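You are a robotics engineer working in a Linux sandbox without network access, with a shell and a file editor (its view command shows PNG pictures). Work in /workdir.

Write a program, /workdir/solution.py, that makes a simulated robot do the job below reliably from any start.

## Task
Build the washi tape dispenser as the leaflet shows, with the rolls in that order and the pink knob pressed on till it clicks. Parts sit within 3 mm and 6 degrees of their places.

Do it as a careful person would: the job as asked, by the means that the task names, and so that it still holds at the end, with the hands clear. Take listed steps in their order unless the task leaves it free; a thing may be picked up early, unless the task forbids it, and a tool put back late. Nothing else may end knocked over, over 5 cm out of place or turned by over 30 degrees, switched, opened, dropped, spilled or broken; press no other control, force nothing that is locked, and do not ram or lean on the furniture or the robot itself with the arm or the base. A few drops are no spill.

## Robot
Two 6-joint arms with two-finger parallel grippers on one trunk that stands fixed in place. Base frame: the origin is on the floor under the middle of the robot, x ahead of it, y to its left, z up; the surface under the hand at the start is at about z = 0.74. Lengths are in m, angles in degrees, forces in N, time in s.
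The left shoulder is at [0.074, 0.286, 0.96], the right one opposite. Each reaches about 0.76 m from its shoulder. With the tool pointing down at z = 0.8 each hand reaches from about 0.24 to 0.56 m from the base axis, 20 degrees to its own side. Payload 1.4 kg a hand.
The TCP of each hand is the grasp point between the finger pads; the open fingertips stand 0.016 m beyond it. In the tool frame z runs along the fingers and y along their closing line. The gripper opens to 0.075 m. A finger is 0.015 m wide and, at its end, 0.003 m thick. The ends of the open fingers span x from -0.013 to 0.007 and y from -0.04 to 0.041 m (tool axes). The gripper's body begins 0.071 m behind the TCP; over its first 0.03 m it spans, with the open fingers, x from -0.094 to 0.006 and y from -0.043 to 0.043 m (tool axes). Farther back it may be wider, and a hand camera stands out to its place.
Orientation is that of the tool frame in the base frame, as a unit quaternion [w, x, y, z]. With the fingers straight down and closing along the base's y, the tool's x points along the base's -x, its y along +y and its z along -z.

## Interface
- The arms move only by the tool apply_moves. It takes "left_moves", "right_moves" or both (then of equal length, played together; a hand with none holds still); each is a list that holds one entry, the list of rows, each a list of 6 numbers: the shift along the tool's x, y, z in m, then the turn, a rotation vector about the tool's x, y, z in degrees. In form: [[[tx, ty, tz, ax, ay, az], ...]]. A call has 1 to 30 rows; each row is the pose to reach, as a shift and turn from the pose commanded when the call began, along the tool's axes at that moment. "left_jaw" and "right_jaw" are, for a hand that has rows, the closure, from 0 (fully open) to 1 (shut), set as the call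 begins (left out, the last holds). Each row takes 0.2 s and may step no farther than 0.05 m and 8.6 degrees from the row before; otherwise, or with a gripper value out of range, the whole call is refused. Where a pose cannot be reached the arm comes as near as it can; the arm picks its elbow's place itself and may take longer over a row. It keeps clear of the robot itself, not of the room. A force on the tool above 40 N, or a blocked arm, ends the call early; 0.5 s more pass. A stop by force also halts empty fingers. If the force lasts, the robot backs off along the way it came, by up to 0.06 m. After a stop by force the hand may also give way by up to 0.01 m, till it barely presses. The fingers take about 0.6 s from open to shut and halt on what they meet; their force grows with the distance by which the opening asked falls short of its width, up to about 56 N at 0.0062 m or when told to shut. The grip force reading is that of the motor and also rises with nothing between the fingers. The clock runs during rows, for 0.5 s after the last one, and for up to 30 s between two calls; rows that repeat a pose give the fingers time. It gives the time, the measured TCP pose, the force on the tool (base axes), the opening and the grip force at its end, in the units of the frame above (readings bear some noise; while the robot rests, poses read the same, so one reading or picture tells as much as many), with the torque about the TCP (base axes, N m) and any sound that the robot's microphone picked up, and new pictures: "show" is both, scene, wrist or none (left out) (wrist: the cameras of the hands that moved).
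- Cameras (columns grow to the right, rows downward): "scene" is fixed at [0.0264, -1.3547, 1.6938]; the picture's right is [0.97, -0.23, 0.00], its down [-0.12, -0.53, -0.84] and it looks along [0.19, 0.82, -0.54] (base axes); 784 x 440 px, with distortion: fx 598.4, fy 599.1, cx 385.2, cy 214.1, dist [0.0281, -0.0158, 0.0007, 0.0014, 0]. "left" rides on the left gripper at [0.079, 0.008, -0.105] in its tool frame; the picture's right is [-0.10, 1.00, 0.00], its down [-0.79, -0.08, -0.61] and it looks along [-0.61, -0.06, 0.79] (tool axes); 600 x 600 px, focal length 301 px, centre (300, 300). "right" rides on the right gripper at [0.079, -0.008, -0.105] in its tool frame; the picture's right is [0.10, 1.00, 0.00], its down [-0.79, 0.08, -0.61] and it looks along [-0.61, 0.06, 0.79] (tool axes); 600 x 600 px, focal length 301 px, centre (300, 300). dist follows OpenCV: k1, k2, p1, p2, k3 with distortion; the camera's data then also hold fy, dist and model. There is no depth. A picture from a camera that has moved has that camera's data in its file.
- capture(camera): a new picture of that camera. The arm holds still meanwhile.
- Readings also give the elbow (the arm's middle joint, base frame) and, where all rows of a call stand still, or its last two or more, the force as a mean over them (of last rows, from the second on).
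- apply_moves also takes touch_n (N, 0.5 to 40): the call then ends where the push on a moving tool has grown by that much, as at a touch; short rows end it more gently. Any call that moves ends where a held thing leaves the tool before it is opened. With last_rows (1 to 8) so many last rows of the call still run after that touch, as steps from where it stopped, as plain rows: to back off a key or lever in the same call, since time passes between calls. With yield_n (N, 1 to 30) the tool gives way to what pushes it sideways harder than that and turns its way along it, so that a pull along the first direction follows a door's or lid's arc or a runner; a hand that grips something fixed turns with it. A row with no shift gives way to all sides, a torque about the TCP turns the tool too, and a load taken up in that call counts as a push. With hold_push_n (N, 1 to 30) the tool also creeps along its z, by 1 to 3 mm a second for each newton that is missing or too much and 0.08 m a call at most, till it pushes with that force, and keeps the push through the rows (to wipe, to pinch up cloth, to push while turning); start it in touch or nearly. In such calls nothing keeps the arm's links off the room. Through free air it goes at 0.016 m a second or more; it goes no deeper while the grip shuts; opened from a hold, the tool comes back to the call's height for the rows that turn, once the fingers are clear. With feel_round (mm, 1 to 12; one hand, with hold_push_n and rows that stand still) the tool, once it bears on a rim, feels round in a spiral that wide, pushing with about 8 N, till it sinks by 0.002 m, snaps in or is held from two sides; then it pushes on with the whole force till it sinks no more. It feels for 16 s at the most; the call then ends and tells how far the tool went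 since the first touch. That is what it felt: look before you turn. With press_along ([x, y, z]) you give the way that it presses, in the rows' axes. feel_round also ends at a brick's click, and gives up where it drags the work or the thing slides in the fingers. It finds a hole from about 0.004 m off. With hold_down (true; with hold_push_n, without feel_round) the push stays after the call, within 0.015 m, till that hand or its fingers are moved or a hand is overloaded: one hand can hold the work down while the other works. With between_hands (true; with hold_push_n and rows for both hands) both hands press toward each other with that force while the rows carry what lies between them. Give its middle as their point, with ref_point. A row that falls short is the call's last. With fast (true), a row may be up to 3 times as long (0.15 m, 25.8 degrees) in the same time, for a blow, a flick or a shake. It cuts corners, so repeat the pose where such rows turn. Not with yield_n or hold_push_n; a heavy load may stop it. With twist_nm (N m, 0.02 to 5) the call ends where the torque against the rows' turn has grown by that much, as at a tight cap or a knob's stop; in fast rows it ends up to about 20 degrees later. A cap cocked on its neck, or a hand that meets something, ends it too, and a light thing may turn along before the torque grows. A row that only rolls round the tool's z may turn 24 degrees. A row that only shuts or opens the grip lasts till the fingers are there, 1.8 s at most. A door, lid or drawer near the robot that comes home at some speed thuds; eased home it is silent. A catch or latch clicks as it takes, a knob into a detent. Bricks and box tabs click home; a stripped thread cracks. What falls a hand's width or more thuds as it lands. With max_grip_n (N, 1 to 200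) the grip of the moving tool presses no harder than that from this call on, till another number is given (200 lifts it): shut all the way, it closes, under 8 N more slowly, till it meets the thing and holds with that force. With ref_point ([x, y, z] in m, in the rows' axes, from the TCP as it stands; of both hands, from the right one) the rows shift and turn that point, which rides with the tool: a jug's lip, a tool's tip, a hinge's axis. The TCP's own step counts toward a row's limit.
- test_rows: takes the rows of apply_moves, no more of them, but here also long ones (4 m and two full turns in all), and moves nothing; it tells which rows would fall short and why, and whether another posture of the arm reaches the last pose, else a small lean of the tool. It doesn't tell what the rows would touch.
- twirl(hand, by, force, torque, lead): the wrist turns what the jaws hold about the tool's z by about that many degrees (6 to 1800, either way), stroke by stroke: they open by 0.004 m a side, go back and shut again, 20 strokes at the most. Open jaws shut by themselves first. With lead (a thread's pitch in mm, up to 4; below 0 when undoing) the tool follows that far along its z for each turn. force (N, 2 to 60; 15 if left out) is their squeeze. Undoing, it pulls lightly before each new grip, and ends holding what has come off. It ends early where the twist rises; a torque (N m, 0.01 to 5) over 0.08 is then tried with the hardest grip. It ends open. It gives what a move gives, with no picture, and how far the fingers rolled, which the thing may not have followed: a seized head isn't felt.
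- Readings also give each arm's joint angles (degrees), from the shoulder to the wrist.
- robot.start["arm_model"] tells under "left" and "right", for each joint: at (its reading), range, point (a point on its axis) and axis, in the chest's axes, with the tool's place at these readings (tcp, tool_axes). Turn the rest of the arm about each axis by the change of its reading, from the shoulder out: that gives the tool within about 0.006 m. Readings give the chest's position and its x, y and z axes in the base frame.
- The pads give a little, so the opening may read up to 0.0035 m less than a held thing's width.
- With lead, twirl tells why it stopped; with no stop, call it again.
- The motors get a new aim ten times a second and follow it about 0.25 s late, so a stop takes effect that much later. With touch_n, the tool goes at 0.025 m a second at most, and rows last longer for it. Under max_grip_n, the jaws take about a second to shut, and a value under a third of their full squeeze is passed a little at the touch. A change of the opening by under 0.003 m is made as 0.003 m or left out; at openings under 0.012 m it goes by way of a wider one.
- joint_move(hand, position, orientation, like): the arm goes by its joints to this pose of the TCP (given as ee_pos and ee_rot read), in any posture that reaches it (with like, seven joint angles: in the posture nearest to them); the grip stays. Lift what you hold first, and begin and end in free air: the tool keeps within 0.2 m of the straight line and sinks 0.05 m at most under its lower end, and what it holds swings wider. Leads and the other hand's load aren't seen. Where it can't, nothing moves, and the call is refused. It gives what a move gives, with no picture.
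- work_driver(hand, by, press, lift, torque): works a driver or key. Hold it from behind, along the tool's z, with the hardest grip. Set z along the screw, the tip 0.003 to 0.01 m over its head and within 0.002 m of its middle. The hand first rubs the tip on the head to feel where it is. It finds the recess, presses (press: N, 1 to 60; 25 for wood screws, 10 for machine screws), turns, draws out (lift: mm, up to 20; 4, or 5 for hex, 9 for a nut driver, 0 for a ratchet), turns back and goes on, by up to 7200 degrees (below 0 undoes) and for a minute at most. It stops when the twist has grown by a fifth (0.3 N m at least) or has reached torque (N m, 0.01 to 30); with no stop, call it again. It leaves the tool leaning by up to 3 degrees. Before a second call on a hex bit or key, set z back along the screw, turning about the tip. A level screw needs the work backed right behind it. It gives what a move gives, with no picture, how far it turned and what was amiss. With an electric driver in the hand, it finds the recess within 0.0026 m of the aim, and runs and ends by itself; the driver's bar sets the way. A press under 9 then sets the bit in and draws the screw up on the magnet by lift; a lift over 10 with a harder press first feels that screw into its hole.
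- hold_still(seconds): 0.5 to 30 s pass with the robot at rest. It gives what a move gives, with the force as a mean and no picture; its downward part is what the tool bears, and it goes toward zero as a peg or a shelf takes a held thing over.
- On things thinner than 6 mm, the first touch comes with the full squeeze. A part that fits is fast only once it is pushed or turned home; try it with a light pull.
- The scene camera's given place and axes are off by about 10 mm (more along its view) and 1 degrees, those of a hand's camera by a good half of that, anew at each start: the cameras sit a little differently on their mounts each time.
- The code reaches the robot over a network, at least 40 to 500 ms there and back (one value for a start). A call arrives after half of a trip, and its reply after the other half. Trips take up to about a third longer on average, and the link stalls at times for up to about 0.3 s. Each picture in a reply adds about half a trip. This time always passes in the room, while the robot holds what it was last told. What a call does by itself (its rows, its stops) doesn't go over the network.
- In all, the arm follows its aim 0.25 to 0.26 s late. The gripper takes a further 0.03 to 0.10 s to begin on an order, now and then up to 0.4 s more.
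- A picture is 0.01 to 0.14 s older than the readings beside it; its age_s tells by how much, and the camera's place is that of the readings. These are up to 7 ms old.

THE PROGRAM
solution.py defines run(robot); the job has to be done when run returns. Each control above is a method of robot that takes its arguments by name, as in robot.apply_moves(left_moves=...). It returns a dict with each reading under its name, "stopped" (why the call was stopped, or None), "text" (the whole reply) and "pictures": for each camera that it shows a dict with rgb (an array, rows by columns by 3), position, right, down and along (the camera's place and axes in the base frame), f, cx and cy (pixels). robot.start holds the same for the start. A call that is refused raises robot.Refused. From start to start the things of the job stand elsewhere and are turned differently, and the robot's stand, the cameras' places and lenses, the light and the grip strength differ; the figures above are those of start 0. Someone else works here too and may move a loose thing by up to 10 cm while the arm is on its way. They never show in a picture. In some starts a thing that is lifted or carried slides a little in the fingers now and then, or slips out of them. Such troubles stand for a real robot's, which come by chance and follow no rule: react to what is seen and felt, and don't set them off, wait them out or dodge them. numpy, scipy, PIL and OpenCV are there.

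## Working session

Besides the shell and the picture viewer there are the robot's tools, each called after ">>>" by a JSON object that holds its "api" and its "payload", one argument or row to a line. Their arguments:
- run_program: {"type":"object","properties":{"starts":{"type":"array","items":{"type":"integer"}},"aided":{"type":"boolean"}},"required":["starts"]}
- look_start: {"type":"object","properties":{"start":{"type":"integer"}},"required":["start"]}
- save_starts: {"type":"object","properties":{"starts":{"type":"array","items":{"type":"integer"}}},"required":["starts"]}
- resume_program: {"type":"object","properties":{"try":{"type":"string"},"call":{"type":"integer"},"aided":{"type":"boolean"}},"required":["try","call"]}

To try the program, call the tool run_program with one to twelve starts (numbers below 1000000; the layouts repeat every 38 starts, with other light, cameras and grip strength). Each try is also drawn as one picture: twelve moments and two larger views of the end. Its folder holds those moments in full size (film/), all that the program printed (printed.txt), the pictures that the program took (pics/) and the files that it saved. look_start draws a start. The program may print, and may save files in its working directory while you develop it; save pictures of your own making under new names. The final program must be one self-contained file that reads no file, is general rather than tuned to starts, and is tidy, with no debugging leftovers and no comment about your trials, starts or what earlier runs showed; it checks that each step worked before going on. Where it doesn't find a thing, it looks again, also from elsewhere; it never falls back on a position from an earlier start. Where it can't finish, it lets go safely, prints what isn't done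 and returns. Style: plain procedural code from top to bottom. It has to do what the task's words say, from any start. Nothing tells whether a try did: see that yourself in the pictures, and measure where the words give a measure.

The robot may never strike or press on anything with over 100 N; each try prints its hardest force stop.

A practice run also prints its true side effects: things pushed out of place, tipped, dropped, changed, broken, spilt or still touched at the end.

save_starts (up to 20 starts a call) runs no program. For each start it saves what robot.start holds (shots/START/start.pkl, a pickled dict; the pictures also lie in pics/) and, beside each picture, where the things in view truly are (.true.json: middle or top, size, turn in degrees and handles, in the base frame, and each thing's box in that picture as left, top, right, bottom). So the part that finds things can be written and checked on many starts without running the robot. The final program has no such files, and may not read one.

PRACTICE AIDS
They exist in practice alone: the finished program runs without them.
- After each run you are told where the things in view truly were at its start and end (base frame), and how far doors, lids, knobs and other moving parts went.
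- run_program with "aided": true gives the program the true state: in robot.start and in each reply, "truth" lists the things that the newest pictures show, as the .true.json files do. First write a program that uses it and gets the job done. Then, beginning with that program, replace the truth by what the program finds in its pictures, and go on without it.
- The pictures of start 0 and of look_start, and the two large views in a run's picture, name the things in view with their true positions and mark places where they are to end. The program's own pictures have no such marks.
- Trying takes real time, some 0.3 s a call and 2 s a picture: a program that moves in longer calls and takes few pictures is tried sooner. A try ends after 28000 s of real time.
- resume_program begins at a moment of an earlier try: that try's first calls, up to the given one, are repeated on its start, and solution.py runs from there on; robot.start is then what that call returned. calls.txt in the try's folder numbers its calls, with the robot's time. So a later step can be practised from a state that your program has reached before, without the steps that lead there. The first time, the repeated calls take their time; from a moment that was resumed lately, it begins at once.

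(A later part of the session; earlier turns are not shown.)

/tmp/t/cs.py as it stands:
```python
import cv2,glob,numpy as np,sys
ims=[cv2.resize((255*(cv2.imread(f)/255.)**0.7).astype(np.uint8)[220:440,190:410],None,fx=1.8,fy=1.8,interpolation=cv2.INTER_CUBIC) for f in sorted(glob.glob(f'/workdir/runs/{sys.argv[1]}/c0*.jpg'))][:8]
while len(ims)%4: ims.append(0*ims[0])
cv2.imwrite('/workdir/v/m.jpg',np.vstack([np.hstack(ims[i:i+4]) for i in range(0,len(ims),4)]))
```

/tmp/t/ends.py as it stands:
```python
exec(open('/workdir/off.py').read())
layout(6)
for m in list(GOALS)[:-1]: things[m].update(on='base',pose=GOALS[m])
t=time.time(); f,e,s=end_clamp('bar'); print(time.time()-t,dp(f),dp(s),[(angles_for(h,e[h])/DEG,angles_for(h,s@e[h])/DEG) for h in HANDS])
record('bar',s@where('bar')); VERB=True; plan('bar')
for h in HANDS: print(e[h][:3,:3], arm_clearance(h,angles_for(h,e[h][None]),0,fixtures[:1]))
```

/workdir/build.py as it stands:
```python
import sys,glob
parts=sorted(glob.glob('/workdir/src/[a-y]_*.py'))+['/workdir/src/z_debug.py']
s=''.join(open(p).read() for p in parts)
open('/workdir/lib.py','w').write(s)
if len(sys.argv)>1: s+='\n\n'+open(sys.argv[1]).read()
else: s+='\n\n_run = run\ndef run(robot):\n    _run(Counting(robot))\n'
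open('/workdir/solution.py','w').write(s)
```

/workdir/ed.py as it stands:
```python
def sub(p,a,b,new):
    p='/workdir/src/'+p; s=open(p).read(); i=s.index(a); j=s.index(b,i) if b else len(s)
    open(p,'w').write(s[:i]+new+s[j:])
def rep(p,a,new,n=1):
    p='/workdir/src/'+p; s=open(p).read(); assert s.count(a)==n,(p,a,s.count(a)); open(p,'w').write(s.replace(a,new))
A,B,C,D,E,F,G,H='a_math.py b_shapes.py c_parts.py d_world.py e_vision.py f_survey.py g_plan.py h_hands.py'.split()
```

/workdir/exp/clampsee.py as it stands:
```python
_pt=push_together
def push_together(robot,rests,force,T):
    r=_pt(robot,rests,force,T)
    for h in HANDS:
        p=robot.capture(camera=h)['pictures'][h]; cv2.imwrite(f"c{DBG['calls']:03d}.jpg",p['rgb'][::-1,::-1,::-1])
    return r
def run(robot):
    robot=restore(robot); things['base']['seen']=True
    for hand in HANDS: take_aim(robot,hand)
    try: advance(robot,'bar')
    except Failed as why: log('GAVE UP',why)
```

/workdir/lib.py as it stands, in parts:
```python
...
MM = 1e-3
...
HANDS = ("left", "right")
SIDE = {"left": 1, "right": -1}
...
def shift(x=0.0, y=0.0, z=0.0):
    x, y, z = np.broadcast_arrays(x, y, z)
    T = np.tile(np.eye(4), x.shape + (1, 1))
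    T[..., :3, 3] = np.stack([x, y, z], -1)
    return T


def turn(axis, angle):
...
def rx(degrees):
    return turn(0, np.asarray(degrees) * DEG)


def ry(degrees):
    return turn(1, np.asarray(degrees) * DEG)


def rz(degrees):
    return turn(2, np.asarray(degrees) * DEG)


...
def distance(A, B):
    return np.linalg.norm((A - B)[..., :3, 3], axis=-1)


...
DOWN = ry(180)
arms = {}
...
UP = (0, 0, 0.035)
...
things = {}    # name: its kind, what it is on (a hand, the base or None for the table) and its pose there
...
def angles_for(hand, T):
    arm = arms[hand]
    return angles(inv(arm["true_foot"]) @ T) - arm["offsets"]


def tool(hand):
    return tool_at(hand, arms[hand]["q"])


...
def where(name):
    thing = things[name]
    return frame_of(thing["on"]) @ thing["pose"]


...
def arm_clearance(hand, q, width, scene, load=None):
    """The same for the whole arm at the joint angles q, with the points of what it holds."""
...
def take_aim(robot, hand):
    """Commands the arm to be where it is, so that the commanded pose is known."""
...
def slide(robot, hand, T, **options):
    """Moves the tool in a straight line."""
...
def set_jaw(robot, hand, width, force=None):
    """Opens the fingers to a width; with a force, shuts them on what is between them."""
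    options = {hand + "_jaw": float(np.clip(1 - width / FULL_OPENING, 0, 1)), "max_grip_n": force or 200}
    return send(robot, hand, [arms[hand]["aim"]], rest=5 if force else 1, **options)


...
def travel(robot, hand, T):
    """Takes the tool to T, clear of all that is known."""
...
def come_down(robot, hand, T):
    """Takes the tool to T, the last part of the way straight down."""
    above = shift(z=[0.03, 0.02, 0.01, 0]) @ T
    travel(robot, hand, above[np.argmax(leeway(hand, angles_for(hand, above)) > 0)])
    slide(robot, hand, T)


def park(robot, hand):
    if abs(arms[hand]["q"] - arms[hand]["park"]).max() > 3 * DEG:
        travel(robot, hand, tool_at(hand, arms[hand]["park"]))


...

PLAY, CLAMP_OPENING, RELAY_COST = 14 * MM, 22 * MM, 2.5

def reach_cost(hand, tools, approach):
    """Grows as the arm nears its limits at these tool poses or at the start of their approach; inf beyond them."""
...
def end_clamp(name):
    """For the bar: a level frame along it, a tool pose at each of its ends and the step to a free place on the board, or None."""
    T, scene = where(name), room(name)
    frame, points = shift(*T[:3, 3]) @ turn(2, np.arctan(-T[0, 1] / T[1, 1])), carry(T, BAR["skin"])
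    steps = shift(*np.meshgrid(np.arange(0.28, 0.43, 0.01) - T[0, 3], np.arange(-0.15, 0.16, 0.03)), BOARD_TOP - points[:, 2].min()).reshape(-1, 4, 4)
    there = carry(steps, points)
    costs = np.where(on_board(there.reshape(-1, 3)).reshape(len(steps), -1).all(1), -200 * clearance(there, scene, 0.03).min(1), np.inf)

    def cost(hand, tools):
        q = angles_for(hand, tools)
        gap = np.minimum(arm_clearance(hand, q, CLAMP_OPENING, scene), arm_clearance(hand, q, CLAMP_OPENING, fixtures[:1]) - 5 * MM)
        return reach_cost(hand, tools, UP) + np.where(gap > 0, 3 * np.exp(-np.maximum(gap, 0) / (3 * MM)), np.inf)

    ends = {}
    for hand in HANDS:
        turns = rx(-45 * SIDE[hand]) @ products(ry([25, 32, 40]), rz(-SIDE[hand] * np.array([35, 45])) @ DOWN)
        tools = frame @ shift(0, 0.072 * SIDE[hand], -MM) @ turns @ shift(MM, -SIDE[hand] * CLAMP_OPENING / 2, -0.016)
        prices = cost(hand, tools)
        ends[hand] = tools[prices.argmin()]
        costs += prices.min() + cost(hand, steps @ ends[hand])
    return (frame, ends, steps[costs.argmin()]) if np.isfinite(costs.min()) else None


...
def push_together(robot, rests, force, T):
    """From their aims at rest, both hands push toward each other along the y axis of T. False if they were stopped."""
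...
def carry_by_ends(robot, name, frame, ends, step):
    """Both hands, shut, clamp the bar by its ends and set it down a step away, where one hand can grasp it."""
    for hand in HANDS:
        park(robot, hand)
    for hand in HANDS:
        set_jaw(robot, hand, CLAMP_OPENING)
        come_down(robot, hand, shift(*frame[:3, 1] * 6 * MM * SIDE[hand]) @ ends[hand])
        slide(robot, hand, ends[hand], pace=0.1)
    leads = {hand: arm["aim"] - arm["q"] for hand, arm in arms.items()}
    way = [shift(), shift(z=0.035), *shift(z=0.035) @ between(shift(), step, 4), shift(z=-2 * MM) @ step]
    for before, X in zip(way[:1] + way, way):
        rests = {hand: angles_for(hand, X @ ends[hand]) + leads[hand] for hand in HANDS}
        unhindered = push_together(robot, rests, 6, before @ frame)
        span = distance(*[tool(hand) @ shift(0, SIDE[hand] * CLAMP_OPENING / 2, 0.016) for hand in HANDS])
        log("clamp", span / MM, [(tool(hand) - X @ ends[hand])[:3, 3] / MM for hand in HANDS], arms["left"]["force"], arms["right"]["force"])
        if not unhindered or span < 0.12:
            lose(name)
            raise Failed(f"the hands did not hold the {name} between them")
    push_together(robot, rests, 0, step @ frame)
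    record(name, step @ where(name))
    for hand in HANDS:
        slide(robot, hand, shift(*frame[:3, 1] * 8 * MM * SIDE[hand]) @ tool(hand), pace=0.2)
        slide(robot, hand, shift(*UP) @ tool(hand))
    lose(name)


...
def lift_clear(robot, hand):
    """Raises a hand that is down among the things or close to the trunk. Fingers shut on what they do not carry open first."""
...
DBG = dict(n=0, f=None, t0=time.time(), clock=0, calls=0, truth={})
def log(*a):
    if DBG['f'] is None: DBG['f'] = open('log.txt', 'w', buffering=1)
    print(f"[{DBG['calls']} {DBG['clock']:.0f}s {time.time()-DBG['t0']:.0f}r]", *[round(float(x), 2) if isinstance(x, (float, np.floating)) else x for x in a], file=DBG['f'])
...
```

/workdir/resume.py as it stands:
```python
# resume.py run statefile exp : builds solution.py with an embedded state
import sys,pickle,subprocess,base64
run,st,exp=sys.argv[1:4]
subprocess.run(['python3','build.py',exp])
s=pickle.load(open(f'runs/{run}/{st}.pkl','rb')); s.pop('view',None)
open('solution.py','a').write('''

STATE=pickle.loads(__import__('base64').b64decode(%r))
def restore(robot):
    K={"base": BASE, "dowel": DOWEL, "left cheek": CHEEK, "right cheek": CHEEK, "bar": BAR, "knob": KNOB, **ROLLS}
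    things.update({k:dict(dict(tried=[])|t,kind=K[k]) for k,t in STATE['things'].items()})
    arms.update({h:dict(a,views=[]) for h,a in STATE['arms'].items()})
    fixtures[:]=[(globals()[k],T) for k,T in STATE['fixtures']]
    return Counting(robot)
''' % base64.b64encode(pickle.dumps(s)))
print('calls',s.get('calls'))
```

```bash
cd /workdir && grep -v "VIEW\|base \|measure\|agreed" runs/045_start6/log.txt | cut -c1-200 | head -34; python3 /tmp/t/cs.py 045_start6
```

```text
[2 0s 4r] plan bar left 0 inf 5.09 [295. 255. 760.   0.   0.   0.]
[10 695s 14r] TEXT right ["right hand out of reach, approached as far as the arm can: row 12 (row 12: the arm would meet the robot's body; short by 0.005 m and 1.0 degrees)"]
[11 695s 15r] GAVE UP out of reachTraceback (most recent call last):
  File "/tmp/t/cs.py", line 4, in <module>
    cv2.imwrite('/workdir/v/m.jpg',np.vstack([np.hstack(ims[i:i+4]) for i in range(0,len(ims),4)]))
                                   ~~~~~~~~~^^^^^^^^^^^^^^^^^^^^^^^^^^^^^^^^^^^^^^^^^^^^^^^^^^^^^^
    return _nx.concatenate(arrs, 0, dtype=dtype, casting=casting)
           ~~~~~~~~~~~~~~~^^^^^^^^^^^^^^^^^^^^^^^^^^^^^^^^^^^^^^^
ValueError: need at least one array to concatenate
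```

View /workdir/v/m.jpg

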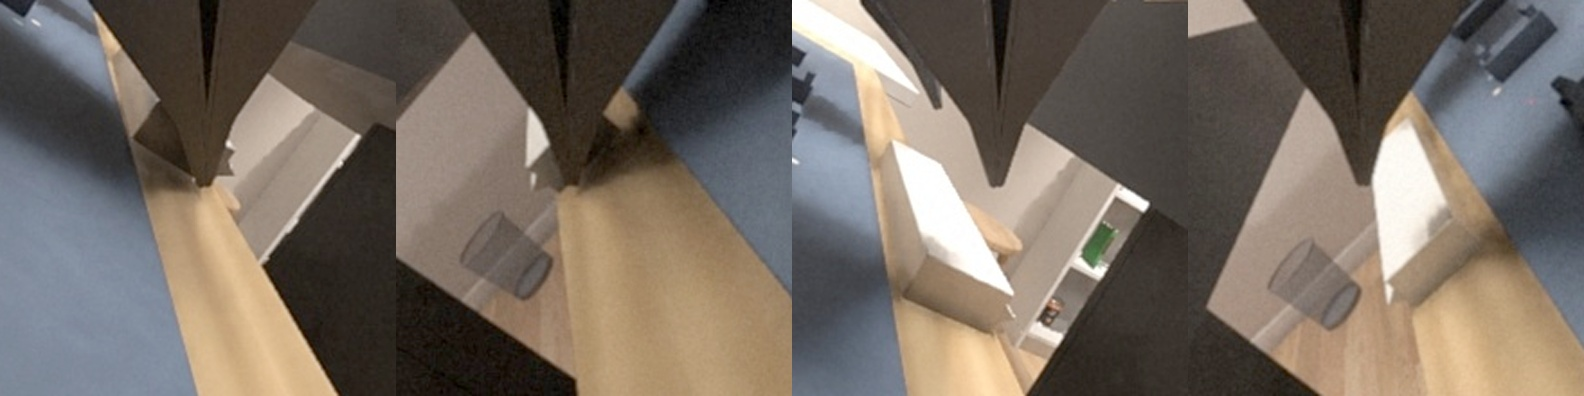

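```bash
cd /workdir && python3 - <<'E'
exec(open('/workdir/ed.py').read())
sub(G,'''
    def cost(hand, tools):''','''    return (frame, ends''','''    ends = {}
    for hand, side in SIDE.items():
        ends[hand] = frame @ shift(0, 0.072 * side, -MM) @ rx(-45 * side) @ ry(35) @ rz(-52 * side) @ DOWN @ shift(MM, -side * CLAMP_OPENING / 2, -0.016)
        tools = np.concatenate([ends[hand][None], steps @ ends[hand]])
        gap = arm_clearance(hand, angles_for(hand, tools), CLAMP_OPENING, scene)
        prices = reach_cost(hand, tools, UP) + np.where(gap > -5 * MM, 3 * np.exp(-gap / (5 * MM)), np.inf)
        costs += prices[0] + prices[1:]
''')
rep(G,"14 * MM, 22 * MM, 2.5","14 * MM, 19 * MM, 2.5")
rep(H,'''        come_down(robot, hand, shift(*frame[:3, 1] * 6 * MM * SIDE[hand]) @ ends[hand])
''','''        beside = shift(*frame[:3, 1] * 6 * MM * SIDE[hand]) @ ends[hand]
        travel(robot, hand, shift(0.025, 0, 0.035) @ beside)
        slide(robot, hand, beside, pace=0.3)
''')
rep(H,"way = [shift(), shift(z=0.035), *shift(z=0.035) @","way = [shift(), shift(5 * MM, 0, 0.03), *shift(z=0.03) @")
E
python3 build.py; python3 /tmp/t/ends.py; python3 resume.py 031_start6 state344 exp/clampsee.py
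```

```text
0.233900785446167 [192.   6. 747.   0.   0.  -1.] [88. 30.  6.  0.  0.  0.] [(array([-31.22,  41.17, 121.97,  36.27, -52.11, -46.21]), array([-19.95,  51.98,  97.82,  61.66, -47.23, -61.98])), (array([ 33.  ,  40.13, 123.6 ,  30.94,  53.22,  40.25]), array([29.64, 52.38, 94.76, 51.75, 52.25, 45.57]))]
plan bar right 59 0.86 8.13 [ 340.   -330.    811.     41.77 -100.84 -100.84]
[[-0.49  0.65 -0.58]
 [ 0.82  0.1  -0.57]
 [-0.31 -0.75 -0.58]] [0.02]
[[-0.52 -0.64 -0.56]
 [-0.8   0.13  0.59]
 [-0.31  0.75 -0.58]] [0.02]
calls None
```

>>> {"api": "resume_program", "payload": {
  "try": "031_start6",
  "call": 344
}}

```text
start 6: the program ran to its end; ended at 706 s after 18 calls; force stops 0; side effects: none; picture: runs/046_start6/film.png
truly, at the start (base frame, m): dispenser cheek middle [0.29, 0.15, 0.773], turned -90.0 degrees; dispenser cheek middle [0.29, -0.19, 0.773], turned -90.0 degrees; patterned roll middle [0.463, -0.35, 0.753], turned -159.0 degrees; patterned roll middle [0.496, 0.136, 0.753], turned -124.0 degrees; patterned roll middle [0.354, -0.262, 0.753], turned -111.0 degrees; patterned roll middle [0.502, 0.322, 0.753], turned -45.0 degrees; patterned roll middle [0.523, -0.154, 0.753], turned -111.0 degrees; patterned roll middle [0.241, 0.214, 0.753], turned -170.0 degrees; dowel middle [0.263, -0.019, 0.767], turned 0.0 degrees; tear bar middle [0.192, 0.006, 0.747], turned -91.0 degrees; end knob middle [0.235, -0.181, 0.755], turned -90.0 degrees; taping board middle [0.38, -0.02, 0.751], turned -90.0 degrees; dispenser base middle [0.426, -0.02, 0.76], turned -90.0 degrees
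truly, at the end (base frame, m): dispenser cheek middle [0.441, 0.052, 0.777], turned -90.0 degrees; dispenser cheek middle [0.441, -0.093, 0.777], turned -90.0 degrees; patterned roll middle [0.44, 0.032, 0.784], turned -1.0 degrees; patterned roll middle [0.439, 0.011, 0.784], turned -1.0 degrees; patterned roll middle [0.441, -0.01, 0.784], turned -2.0 degrees; patterned roll middle [0.439, -0.031, 0.784], turned 0.0 degrees; patterned roll middle [0.44, -0.052, 0.784], turned 179.0 degrees; patterned roll middle [0.441, -0.073, 0.784], turned 0.0 degrees; dowel middle [0.441, -0.017, 0.783], turned 0.0 degrees; tear bar middle [0.192, 0.006, 0.747], turned -90.0 degrees; end knob middle [0.44, -0.109, 0.783], turned 0.0 degrees; taping board middle [0.38, -0.02, 0.751], turned -90.0 degrees; dispenser base middle [0.426, -0.02, 0.76], turned -90.0 degrees
```

```bash
cd /workdir && grep -v "VIEW\|base \|measure\|agreed" runs/046_start6/log.txt | cut -c1-200 | head -34; python3 /tmp/t/cs.py 046_start6
```

```text
[2 0s 3r] plan bar left 0 inf 5.09 [295. 255. 760.   0.   0.   0.]
[15 702s 19r] clamp 140.76 [array([-0.76, -1.66,  1.28]), array([2.63, 2.88, 0.51])] [-1.   5.   0.6] [-0.8 -5.2  0.3]
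[18 705s 22r] clamp 110.2 [array([  6.6 , -16.18,   1.75]), array([11.57, 16.64,  2.94])] [ 0.3  0.  -1. ] [0.6 0.  0.1]
[18 705s 22r] GAVE UP the hands did not hold the bar between them
```

View /workdir/v/m.jpg

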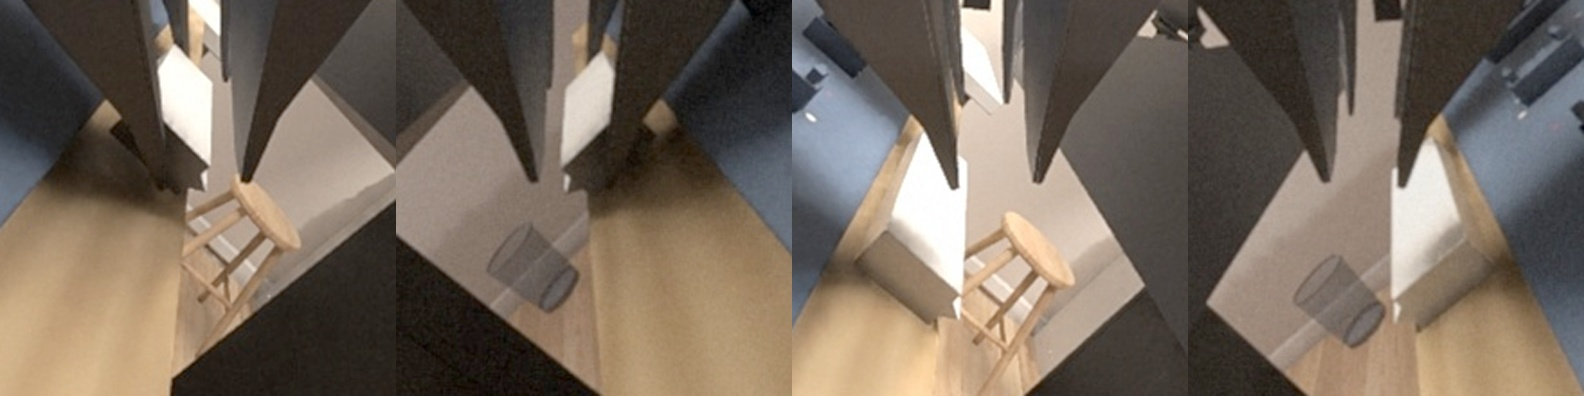

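```bash
cd /workdir && cat > exp/clampvar.py <<'E'
def trial(robot,frame,dx,dz,o,l,s,w,force,shots=False):
    ends={h:frame@shift(dx*MM,0.072*side,dz*MM)@rx(-o*side)@ry(l)@rz(s*side)@DOWN@shift(MM,-side*w/2,-0.016) for h,side in SIDE.items()}
    for hand in HANDS:
        set_jaw(robot, hand, w)
        beside = shift(*frame[:3, 1] * 6 * MM * SIDE[hand]) @ ends[hand]
        travel(robot, hand, shift(0.025, 0, 0.035) @ beside)
        slide(robot, hand, beside, pace=0.3)
        slide(robot, hand, ends[hand], pace=0.1)
    leads = {hand: arm["aim"] - arm["q"] for hand, arm in arms.items()}
    out=[]
    for z in (0,4,8,12,16,22,30,15,0):
        X=shift(z=z*MM)
        rests = {hand: angles_for(hand, X @ ends[hand]) + leads[hand] for hand in HANDS}
        ok=push_together(robot, rests, force, X @ frame)
        span = distance(*[tool(hand) @ shift(0, SIDE[hand] * w / 2, 0.016) for hand in HANDS])
        out.append(round(span/MM,1))
        if shots and z in (4,8,12,16):
            p=robot.capture(camera='left')['pictures']['left']; cv2.imwrite(f"c{DBG['calls']:03d}.jpg",p['rgb'][::-1,::-1,::-1])
        if span<0.125 or not ok: break
    log('TRIAL',dx,dz,o,l,s,w,force,out)
    push_together(robot, rests, 0, frame)
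    for hand in HANDS: slide(robot,hand,shift(0.02,0.03*SIDE[hand],0.03)@tool(hand),pace=0.3)
def run(robot):
    robot=restore(robot); things['base']['seen']=True
    for hand in HANDS: take_aim(robot,hand); park(robot,hand)
    T=where('bar'); frame=shift(*T[:3,3])@turn(2,np.arctan(-T[0,1]/T[1,1]))
    for a in [(0,-1,45,35,-52,0.019,6,True),(-8,-1,45,35,-52,0.019,6,True),(-8,-1,45,35,-52,0.019,10),(-3,-1,48,25,-70,0,8),(-3,-1,50,35,-30,0.012,8),(-3,-1,25,25,25,0,8)]:
        try: trial(robot,frame,*a)
        except Failed as why:
            log('TRIAL FAILED',a,why)
            for hand in HANDS: lift_clear(robot,hand)
            for hand in HANDS: park(robot,hand)
E
python3 resume.py 031_start6 state344 exp/clampvar.py
```

```text
calls None
```

>>> {"api": "resume_program", "payload": {
  "try": "031_start6",
  "call": 344
}}

```text
start 6: the program ran to its end; ended at 846 s after 104 calls; force stops 0; side effects: none; picture: runs/047_start6/film.png
truly, at the start (base frame, m): dispenser cheek middle [0.29, 0.15, 0.773], turned -90.0 degrees; dispenser cheek middle [0.29, -0.19, 0.773], turned -90.0 degrees; patterned roll middle [0.463, -0.35, 0.753], turned -159.0 degrees; patterned roll middle [0.496, 0.136, 0.753], turned -124.0 degrees; patterned roll middle [0.354, -0.262, 0.753], turned -111.0 degrees; patterned roll middle [0.502, 0.322, 0.753], turned -45.0 degrees; patterned roll middle [0.523, -0.154, 0.753], turned -111.0 degrees; patterned roll middle [0.241, 0.214, 0.753], turned -170.0 degrees; dowel middle [0.263, -0.019, 0.767], turned 0.0 degrees; tear bar middle [0.192, 0.006, 0.747], turned -91.0 degrees; end knob middle [0.235, -0.181, 0.755], turned -90.0 degrees; taping board middle [0.38, -0.02, 0.751], turned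 -90.0 degrees; dispenser base middle [0.426, -0.02, 0.76], turned -90.0 degrees
truly, at the end (base frame, m): dispenser cheek middle [0.441, 0.052, 0.777], turned -90.0 degrees; dispenser cheek middle [0.441, -0.093, 0.777], turned -90.0 degrees; patterned roll middle [0.44, 0.032, 0.784], turned -1.0 degrees; patterned roll middle [0.439, 0.011, 0.784], turned -1.0 degrees; patterned roll middle [0.441, -0.01, 0.784], turned -2.0 degrees; patterned roll middle [0.439, -0.031, 0.784], turned 0.0 degrees; patterned roll middle [0.44, -0.052, 0.784], turned 179.0 degrees; patterned roll middle [0.441, -0.073, 0.784], turned 0.0 degrees; dowel middle [0.441, -0.017, 0.783], turned 0.0 degrees; tear bar middle [0.184, 0.012, 0.747], turned -92.0 degrees; end knob middle [0.44, -0.109, 0.783], turned 0.0 degrees; taping board middle [0.38, -0.02, 0.751], turned -90.0 degrees; dispenser base middle [0.426, -0.02, 0.76], turned -90.0 degrees
```

```bash
cd /workdir && grep "TRIAL\|TEXT" runs/047_start6/log.txt | cut -c1-200 | head -34; python3 /tmp/t/cs.py 047_start6
```

```text
[19 704s 20r] TRIAL 0 -1 45 35 -52 0.02 6 [np.float64(141.1), np.float64(140.7), np.float64(140.8), np.float64(118.5)]
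[37 728s 36r] TRIAL -8 -1 45 35 -52 0.02 6 [np.float64(140.8), np.float64(140.3), np.float64(140.2), np.float64(118.7)]
[52 752s 53r] TRIAL -8 -1 45 35 -52 0.02 10 [np.float64(138.1), np.float64(137.6), np.float64(132.2), np.float64(102.3)]
[68 779s 71r] TRIAL -3 -1 48 25 -70 0 8 [np.float64(137.0), np.float64(137.1), np.float64(136.8), np.float64(126.9), np.float64(108.4)]
[84 806s 91r] TRIAL -3 -1 50 35 -30 0.01 8 [np.float64(138.8), np.float64(139.1), np.float64(138.8), np.float64(130.8), np.float64(107.0)]
[101 839s 118r] TRIAL -3 -1 25 25 25 0 8 [np.float64(133.8), np.float64(133.9), np.float64(133.9), np.float64(134.0), np.float64(133.6), np.float64(104.7)]
```

View /workdir/v/m.jpg

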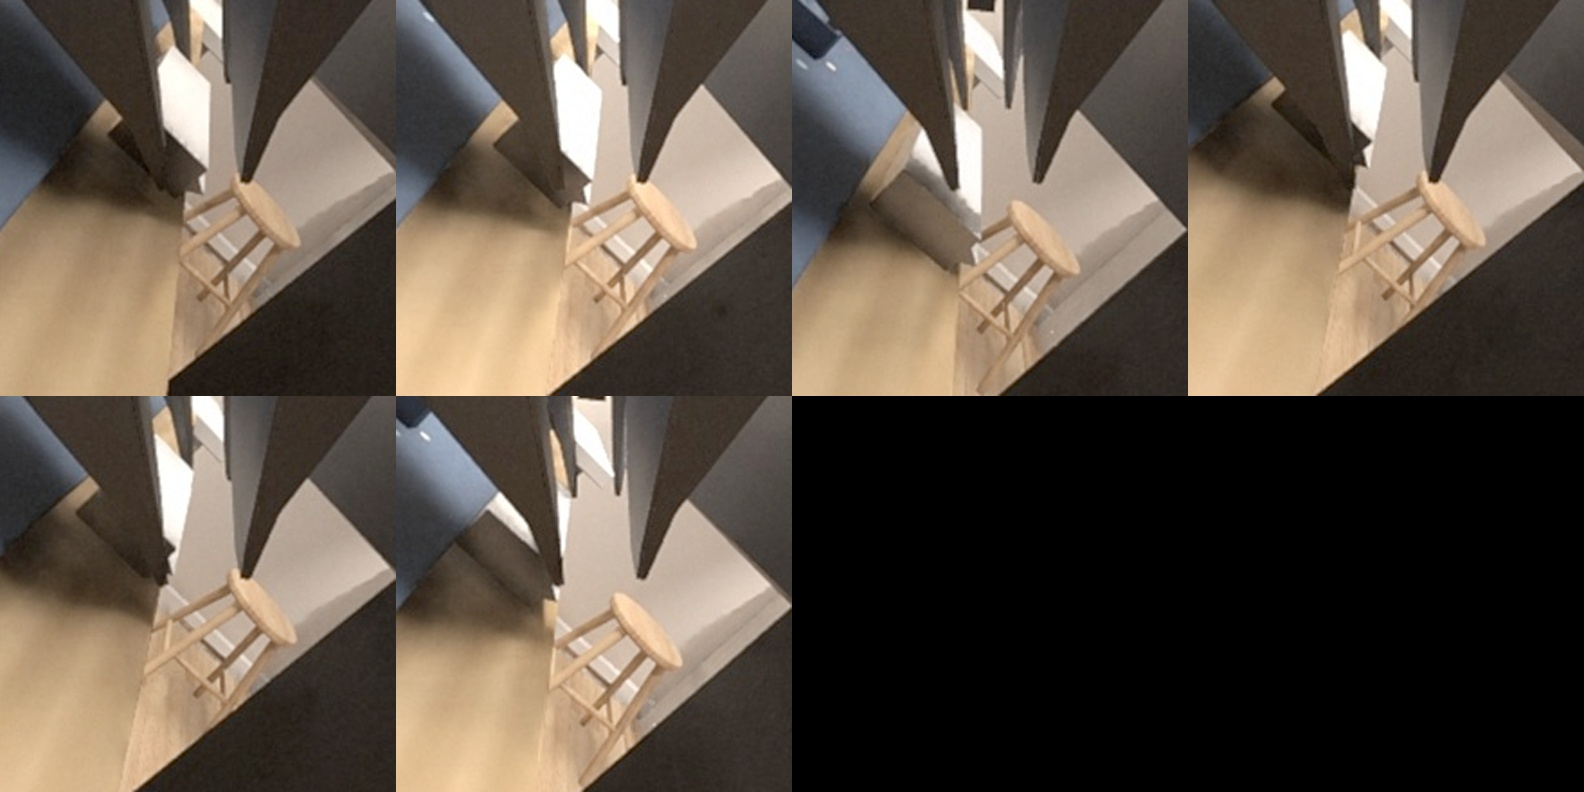

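```bash
cd /workdir && python3 - <<'E'
s=open('exp/clampvar.py').read()
i=s.index("for a in [(0,-1,45"); j=s.index("\n",i)
s=s[:i]+"for a in [(0,-1,25,28,25,0.03,6,True),(0,-1,30,30,12,0.026,6,True),(0,-1,35,32,0,0.022,6),(0,-1,40,34,-10,0.02,6)]:"+s[j:]
s=s.replace("round(span/MM,1)","round(float(span/MM),1)")
open('exp/clampvar.py','w').write(s)
E
python3 resume.py 031_start6 state344 exp/clampvar.py
```

```text
calls None
```

>>> {"api": "resume_program", "payload": {
  "try": "031_start6",
  "call": 344
}}

```text
start 6: the program ran to its end; ended at 777 s after 66 calls; force stops 0; side effects: washi bar is still touched; picture: runs/048_start6/film.png
truly, at the start (base frame, m): dispenser cheek middle [0.29, 0.15, 0.773], turned -90.0 degrees; dispenser cheek middle [0.29, -0.19, 0.773], turned -90.0 degrees; patterned roll middle [0.463, -0.35, 0.753], turned -159.0 degrees; patterned roll middle [0.496, 0.136, 0.753], turned -124.0 degrees; patterned roll middle [0.354, -0.262, 0.753], turned -111.0 degrees; patterned roll middle [0.502, 0.322, 0.753], turned -45.0 degrees; patterned roll middle [0.523, -0.154, 0.753], turned -111.0 degrees; patterned roll middle [0.241, 0.214, 0.753], turned -170.0 degrees; dowel middle [0.263, -0.019, 0.767], turned 0.0 degrees; tear bar middle [0.192, 0.006, 0.747], turned -91.0 degrees; end knob middle [0.235, -0.181, 0.755], turned -90.0 degrees; taping board middle [0.38, -0.02, 0.751], turned -90.0 degrees; dispenser base middle [0.426, -0.02, 0.76], turned -90.0 degrees
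truly, at the end (base frame, m): dispenser cheek middle [0.44, 0.052, 0.777], turned -90.0 degrees; dispenser cheek middle [0.44, -0.094, 0.777], turned -90.0 degrees; patterned roll middle [0.439, 0.032, 0.784], turned -1.0 degrees; patterned roll middle [0.439, 0.011, 0.784], turned -1.0 degrees; patterned roll middle [0.441, -0.01, 0.784], turned -2.0 degrees; patterned roll middle [0.439, -0.032, 0.784], turned 0.0 degrees; patterned roll middle [0.44, -0.053, 0.784], turned 179.0 degrees; patterned roll middle [0.441, -0.073, 0.784], turned 0.0 degrees; dowel middle [0.44, -0.017, 0.783], turned 0.0 degrees; tear bar middle [0.147, 0.006, 0.096], turned -135.0 degrees; end knob middle [0.44, -0.109, 0.783], turned 0.0 degrees; taping board middle [0.38, -0.02, 0.751], turned -90.0 degrees; dispenser base middle [0.426, -0.021, 0.76], turned -90.0 degrees
```

```bash
cd /workdir && grep "TRIAL\|TEXT" runs/048_start6/log.txt | cut -c1-200 | head -34; python3 /tmp/t/cs.py 048_start6
```

```text
[22 708s 33r] TRIAL 0 -1 25 28 25 0.03 6 [136.0, 135.0, 130.9, 130.2, 128.7, 106.9]
[37 730s 53r] TEXT left ['heard: thud']
[37 730s 53r] TEXT right ['heard: thud']
[38 730s 54r] TRIAL 0 -1 30 30 12 0.03 6 [132.2, 131.8, 108.2]
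[51 751s 74r] TRIAL 0 -1 35 32 0 0.02 6 [134.4, 120.8]
[63 771s 90r] TRIAL 0 -1 40 34 -10 0.02 6 [123.4]
```

```bash
cd /workdir; wc -l src/*.py src_before_clamp/*.py; cat build.py; cat ed.py; cat lg.sh
```

```text
   117 src/a_math.py
   137 src/b_shapes.py
   118 src/c_parts.py
   288 src/d_world.py
   249 src/e_vision.py
   220 src/f_survey.py
   178 src/g_plan.py
   584 src/h_hands.py
    39 src/z_debug.py
   117 src_before_clamp/a_math.py
   137 src_before_clamp/b_shapes.py
   119 src_before_clamp/c_parts.py
   288 src_before_clamp/d_world.py
   249 src_before_clamp/e_vision.py
   220 src_before_clamp/f_survey.py
   174 src_before_clamp/g_plan.py
   553 src_before_clamp/h_hands.py
    39 src_before_clamp/z_debug.py
  3826 total
import sys,glob
parts=sorted(glob.glob('/workdir/src/[a-y]_*.py'))+['/workdir/src/z_debug.py']
s=''.join(open(p).read() for p in parts)
open('/workdir/lib.py','w').write(s)
if len(sys.argv)>1: s+='\n\n'+open(sys.argv[1]).read()
else: s+='\n\n_run = run\ndef run(robot):\n    _run(Counting(robot))\n'
open('/workdir/solution.py','w').write(s)
def sub(p,a,b,new):
    p='/workdir/src/'+p; s=open(p).read(); i=s.index(a); j=s.index(b,i) if b else len(s)
    open(p,'w').write(s[:i]+new+s[j:])
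def rep(p,a,new,n=1):
    p='/workdir/src/'+p; s=open(p).read(); assert s.count(a)==n,(p,a,s.count(a)); open(p,'w').write(s.replace(a,new))
A,B,C,D,E,F,G,H='a_math.py b_shapes.py c_parts.py d_world.py e_vision.py f_survey.py g_plan.py h_hands.py'.split()
#!/bin/bash
# lg.sh run... : short digest
for r in "$@"; do for d in /workdir/runs/${r}_*; do echo "== $(basename $d) $(tail -1 $d/log.txt | cut -c1-22)"; grep "FAILED\|GAVE\|TEXT" $d/log.txt | cut -c1-170 | head -${N:-14}; echo "downs: $(grep ' down ' $d/log.txt | grep -v 'set down' | awk '{printf "%s ", substr($5,1,3)}') pecks $(grep -c peck $d/log.txt) dowel $(grep -c 'dowel at' $d/log.txt)"; cat $d/printed.txt | tail -5; done; done
```

```bash
cd /workdir; cat src/g_plan.py
```

```text
# ---------------------------------------------------------------- choosing grasps

PLAY, CLAMP_OPENING, RELAY_COST = 14 * MM, 19 * MM, 2.5


def reach_cost(hand, tools, approach):
    """Grows as the arm nears its limits at these tool poses or at the start of their approach; inf beyond them."""
    ends = np.array([tools, shift(*approach) @ tools])
    q = angles_for(hand, ends)
    spare = leeway(hand, q).min(0)
    cost = 4 * np.exp(-np.maximum(spare, 0) / 7) + 0.15 * ((q[0] / [2, 9, 9, 2, 1, 2]) ** 2).sum(-1)
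    return np.where((spare > 0) & (tools[..., 2, 2] < -0.2), cost, np.inf)


def hold_costs(hand, what, poses, scene, approach, play, least_gap=0.0):
    """For each pose of a part and each of its grasps: the cost of holding it so, and the tool's pose.

    The fingers need play beyond the part's width.
    """
    costs, chosen = [], []
    for hold in what["grasps"]:
        tools = poses[:, None] @ what["symmetries"] @ hold["tool"]
        cost = reach_cost(hand, tools, approach)
        order = np.argsort(cost, 1)[:, :8 if len(poses) == 1 else 3]
        tools, cost = np.take_along_axis(tools, order[..., None, None], 1), np.take_along_axis(cost, order, 1)
        able = np.isfinite(cost)
        if able.any():
            gap = arm_clearance(hand, angles_for(hand, tools[able]), min(hold["width"] + play, FULL_OPENING), scene)
            cost[able] += np.where(gap > least_gap, 3 * np.exp(-np.maximum(gap, least_gap) / (3 * MM)), np.inf)
        best = np.arange(len(poses)), cost.argmin(1)
        costs.append(cost[best])
        chosen.append(tools[best])
    return np.stack(costs, 1), np.stack(chosen, 1)


def best_hold(hand, name, T, hold, approach=UP, play=PLAY):
    """The easiest tool pose for this grasp of the part at T, among those that its symmetry allows."""
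    what = dict(things[name]["kind"], grasps=[hold])
    cost, tools = hold_costs(hand, what, T[None], hindrances(name, T), approach, play, -3 * MM)
    if not np.isfinite(cost[0, 0]):
        raise Failed("no room for the hand")
    return tools[0, 0]


def hindrances(name, T):
    """The scene for a hand that holds a part at T; the rolls in the pockets give way to the fingers."""
    among_rolls = name in ROLLS and np.linalg.norm((inv(where("base")) @ T - GOALS[name])[:3, 3]) < 0.01
    return room(name, *[key for key in ROLLS if among_rolls and things[key]["on"] == "base"])


def resting_places(name, way):
    """Poses at which a part may be set down: on the board, with the most room around, and clear of a way at the base."""
    what, scene = things[name]["kind"], room(name)[4:] + [(way, where("base")), (way, shift(z=-0.02) @ where("base"))]
    grid = np.array([(x, y, BOARD_TOP + 0.012) for x in np.arange(0.28, 0.56, 0.015) for y in np.arange(-0.33, 0.34, 0.015)])
    grid = grid[on_board(grid, -0.001) & on_board(grid + [0.04, 0.04, 0]) & on_board(grid - [0.035, 0.04, 0])]
    spots = []
    for spot in grid[np.argsort(0.12 * abs(grid[:, 1]) - clearance(grid, scene, 0.09))]:
        if len(spots) < 8 and all(np.linalg.norm(spot - other) > 0.05 for other in spots):
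            spots.append(spot)
    rests = np.array([rz(yaw) @ rest for rest, yaws in what["stands"] for yaw in yaws])
    places = products(shift(*np.array(spots)[:, :2].T, BOARD_TOP), rests)
    points = carry(places, what["skin"])
    free = (clearance(points, scene, 0.02).min(1) > 0.012) & on_board(points.reshape(-1, 3)).reshape(len(places), -1).all(1)
    if not free.any():
        raise Failed(f"there is no room to set the {name} down")
    return places[free]


def parking_place(hand, name, hold):
    """Where to leave a part that is held so: lying low and, if that can be, out of the hands' way."""
    for way in (HAND_WAY, AXLE_WAY):
        places = resting_places(name, way)
        costs = hold_costs(hand, dict(things[name]["kind"], grasps=[hold]), places, room(name), UP, PLAY)[0][:, 0] + 60 * places[:, 2, 3]
        if np.isfinite(costs.min()):
            return places[costs.argmin()]
    raise Failed(f"there is no room to set the {name} down")


def leaning_plan(name):
    """Like plan, for a part that no plain grasp reaches: the fingers may lean sideways or stay higher."""
    what, T, scene = things[name]["kind"], where(name), room(name)[1:]
    least, best = np.inf, None
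    for hold in what["grasps"]:
        plain = T @ what["symmetries"] @ hold["tool"]
        plain = plain[(plain[:, 2, 2] < -0.3) & (abs(plain[:, 2, 1]) < 0.7)]
        tips = shift(*(plain @ shift(z=0.012))[:, :3, 3].T) @ turn(2, np.arctan2(-plain[:, 0, 1], plain[:, 1, 1]))
        leans = (0, 8, 18, 28, 38) if hold["width"] < 0.02 else (0, 8, 14)
        for lean, up, hand in product(leans, (0, 3 * MM, 6 * MM), HANDS) if len(plain) else ():
            opening = hold["width"] + 0.012 * np.tan(lean * DEG) + 9 * MM
            tools = np.concatenate([about(tips, shift(z=up) @ rx(side * lean)) @ plain for side in (1, -1)])
            cost = reach_cost(hand, tools, UP) + lean / 10 + up / (3 * MM) + 1.5 * things[name]["tried"].count((hand, lean))
            cost[hand_clearance(tools, opening, fixtures[:1]) < 0] = np.inf
            able = np.argsort(cost)[:min(12, (cost < least).sum())]
            if len(able):
                gap = arm_clearance(hand, angles_for(hand, tools[able]), opening, scene)
                cost = cost[able] + np.where(gap > -9 * MM, 2 * np.exp(-np.maximum(gap, -9 * MM) / (3 * MM)), np.inf)
                k = able[cost.argmin()]
                if cost.min() < least:
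                    least = cost.min()
                    best = hand, dict(hold, tool=inv(T) @ tools[k], aligned=inv(T) @ shift(z=up) @ plain[k % len(plain)],
                                      opening=opening, retreat=-0.035 * tools[k, :3, 2], key=lean), None
                    log("askew", name, hand, least, hold["width"] / MM, lean, up / MM, gap[cost.argmin()] / MM)
    if best is None:
        raise Failed(f"the {name} is out of reach")
    return best


def end_clamp(name):
    """For the bar: a level frame along it, a tool pose at each of its ends and the step to a free place on the board, or None."""
    T, scene = where(name), room(name)
    frame, points = shift(*T[:3, 3]) @ turn(2, np.arctan(-T[0, 1] / T[1, 1])), carry(T, BAR["skin"])
    steps = shift(*np.meshgrid(np.arange(0.28, 0.43, 0.01) - T[0, 3], np.arange(-0.15, 0.16, 0.03)), BOARD_TOP - points[:, 2].min()).reshape(-1, 4, 4)
    there = carry(steps, points)
    costs = np.where(on_board(there.reshape(-1, 3)).reshape(len(steps), -1).all(1), -200 * clearance(there, scene, 0.03).min(1), np.inf)
    ends = {}
    for hand, side in SIDE.items():
        ends[hand] = frame @ shift(0, 0.072 * side, -MM) @ rx(-45 * side) @ ry(35) @ rz(-52 * side) @ DOWN @ shift(MM, -side * CLAMP_OPENING / 2, -0.016)
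        tools = np.concatenate([ends[hand][None], steps @ ends[hand]])
        gap = arm_clearance(hand, angles_for(hand, tools), CLAMP_OPENING, scene)
        prices = reach_cost(hand, tools, UP) + np.where(gap > -5 * MM, 3 * np.exp(-gap / (5 * MM)), np.inf)
        costs += prices[0] + prices[1:]
    return (frame, ends, steps[costs.argmin()]) if np.isfinite(costs.min()) else None


def way_out(name, T):
    """How the fingers at T leave a part, and come to it: upward, and backward too if the part stands tall."""
    return UP - 0.035 * T[:3, 2] * (where(name)[2, 3] > BOARD_TOP + 0.055)


def plan(name):
    """The hand and grasp to pick a part with, and where to set it down for a new grasp (None: at its goal), or None."""
    what, goal, scene = things[name]["kind"], where("base") @ GOALS[name], room(name)
    prices = np.array([hold["cost"] for hold in what["grasps"]])
    picks, tools, onward, stops = {}, {}, {}, {hand: [None] * len(prices) for hand in HANDS}
    for hand in HANDS:
        (picks[hand],), (tools[hand],) = hold_costs(hand, what, where(name)[None], scene, UP, PLAY)
        picks[hand] += [0.7 * things[name]["tried"].count((hand, g)) for g in range(len(prices))]
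        onward[hand] = hold_costs(hand, what, goal[None], hindrances(name, goal), what["approach"], 3 * MM)[0][0] + prices
        onward[hand][[hand not in what["hands"] or not hold["final"] for hold in what["grasps"]]] = np.inf
    if all(np.isinf(onward[hand]).all() for hand in HANDS):
        raise Failed(f"the place of the {name} is out of reach")
    if min((picks[hand] + onward[hand]).min() for hand in HANDS) > RELAY_COST:
        places = resting_places(name, AXLE_WAY)
        there = {hand: hold_costs(hand, what, places, scene, UP, PLAY)[0] for hand in HANDS}
        for _ in range(2):
            remaining = RELAY_COST + np.min([(there[hand] + onward[hand]).min(1) for hand in HANDS], 0)
            for hand in HANDS:
                relayed = there[hand] + remaining[:, None] + prices
                for g in np.flatnonzero(relayed.min(0) < onward[hand]):
                    onward[hand][g], stops[hand][g] = relayed[:, g].min(), places[relayed[:, g].argmin()]
    hand = min(HANDS, key=lambda hand: (picks[hand] + onward[hand]).min())
    g = (picks[hand] + onward[hand]).argmin()
    log("plan", name, hand, g, picks[hand][g], onward[hand][g], None if stops[hand][g] is None else unpose(stops[hand][g]) / ([MM] * 3 + [DEG] * 3))
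    if not np.isfinite(picks[hand][g] + onward[hand][g]):
        return None
    hold, T = what["grasps"][g], tools[hand][g]
    return hand, dict(hold, tool=inv(where(name)) @ T, opening=hold["width"] + PLAY, retreat=way_out(name, T), key=g), stops[hand][g]


def shut_in(name):
    """Whether a loose part near the base will be hard to get at once the parts before it are in place."""
    if distance(where(name), where("base")) > 0.22 or where(name)[0, 3] < where("base")[0, 3]:
        return False
    earlier = list(GOALS)[:list(GOALS).index(name)]
    scenes = room(name), room(name, *earlier) + [(things[key]["kind"]["solids"], where("base") @ GOALS[key]) for key in earlier]
    what = things[name]["kind"]
    now, later = [min((hold_costs(hand, what, where(name)[None], scene, UP, PLAY)[0][0] + [hold["cost"] for hold in what["grasps"]]).min()
                      for hand in HANDS) for scene in scenes]
    return later > now + 2 or later == np.inf


def in_the_way(name):
    """The loose parts to move first: those that would be shut in, and those where the dowel or the knob has to pass."""
    loose = [key for key in GOALS if key != name and things[key]["on"] is None and things[key]["pose"] is not None]
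    return [key for key in loose if things[key]["tried"] == [] and shut_in(key)
            or name == "dowel" and clearance(carry(where(key), things[key]["kind"]["skin"]), [(AXLE_WAY, where("base"))]).min() < 0]
```

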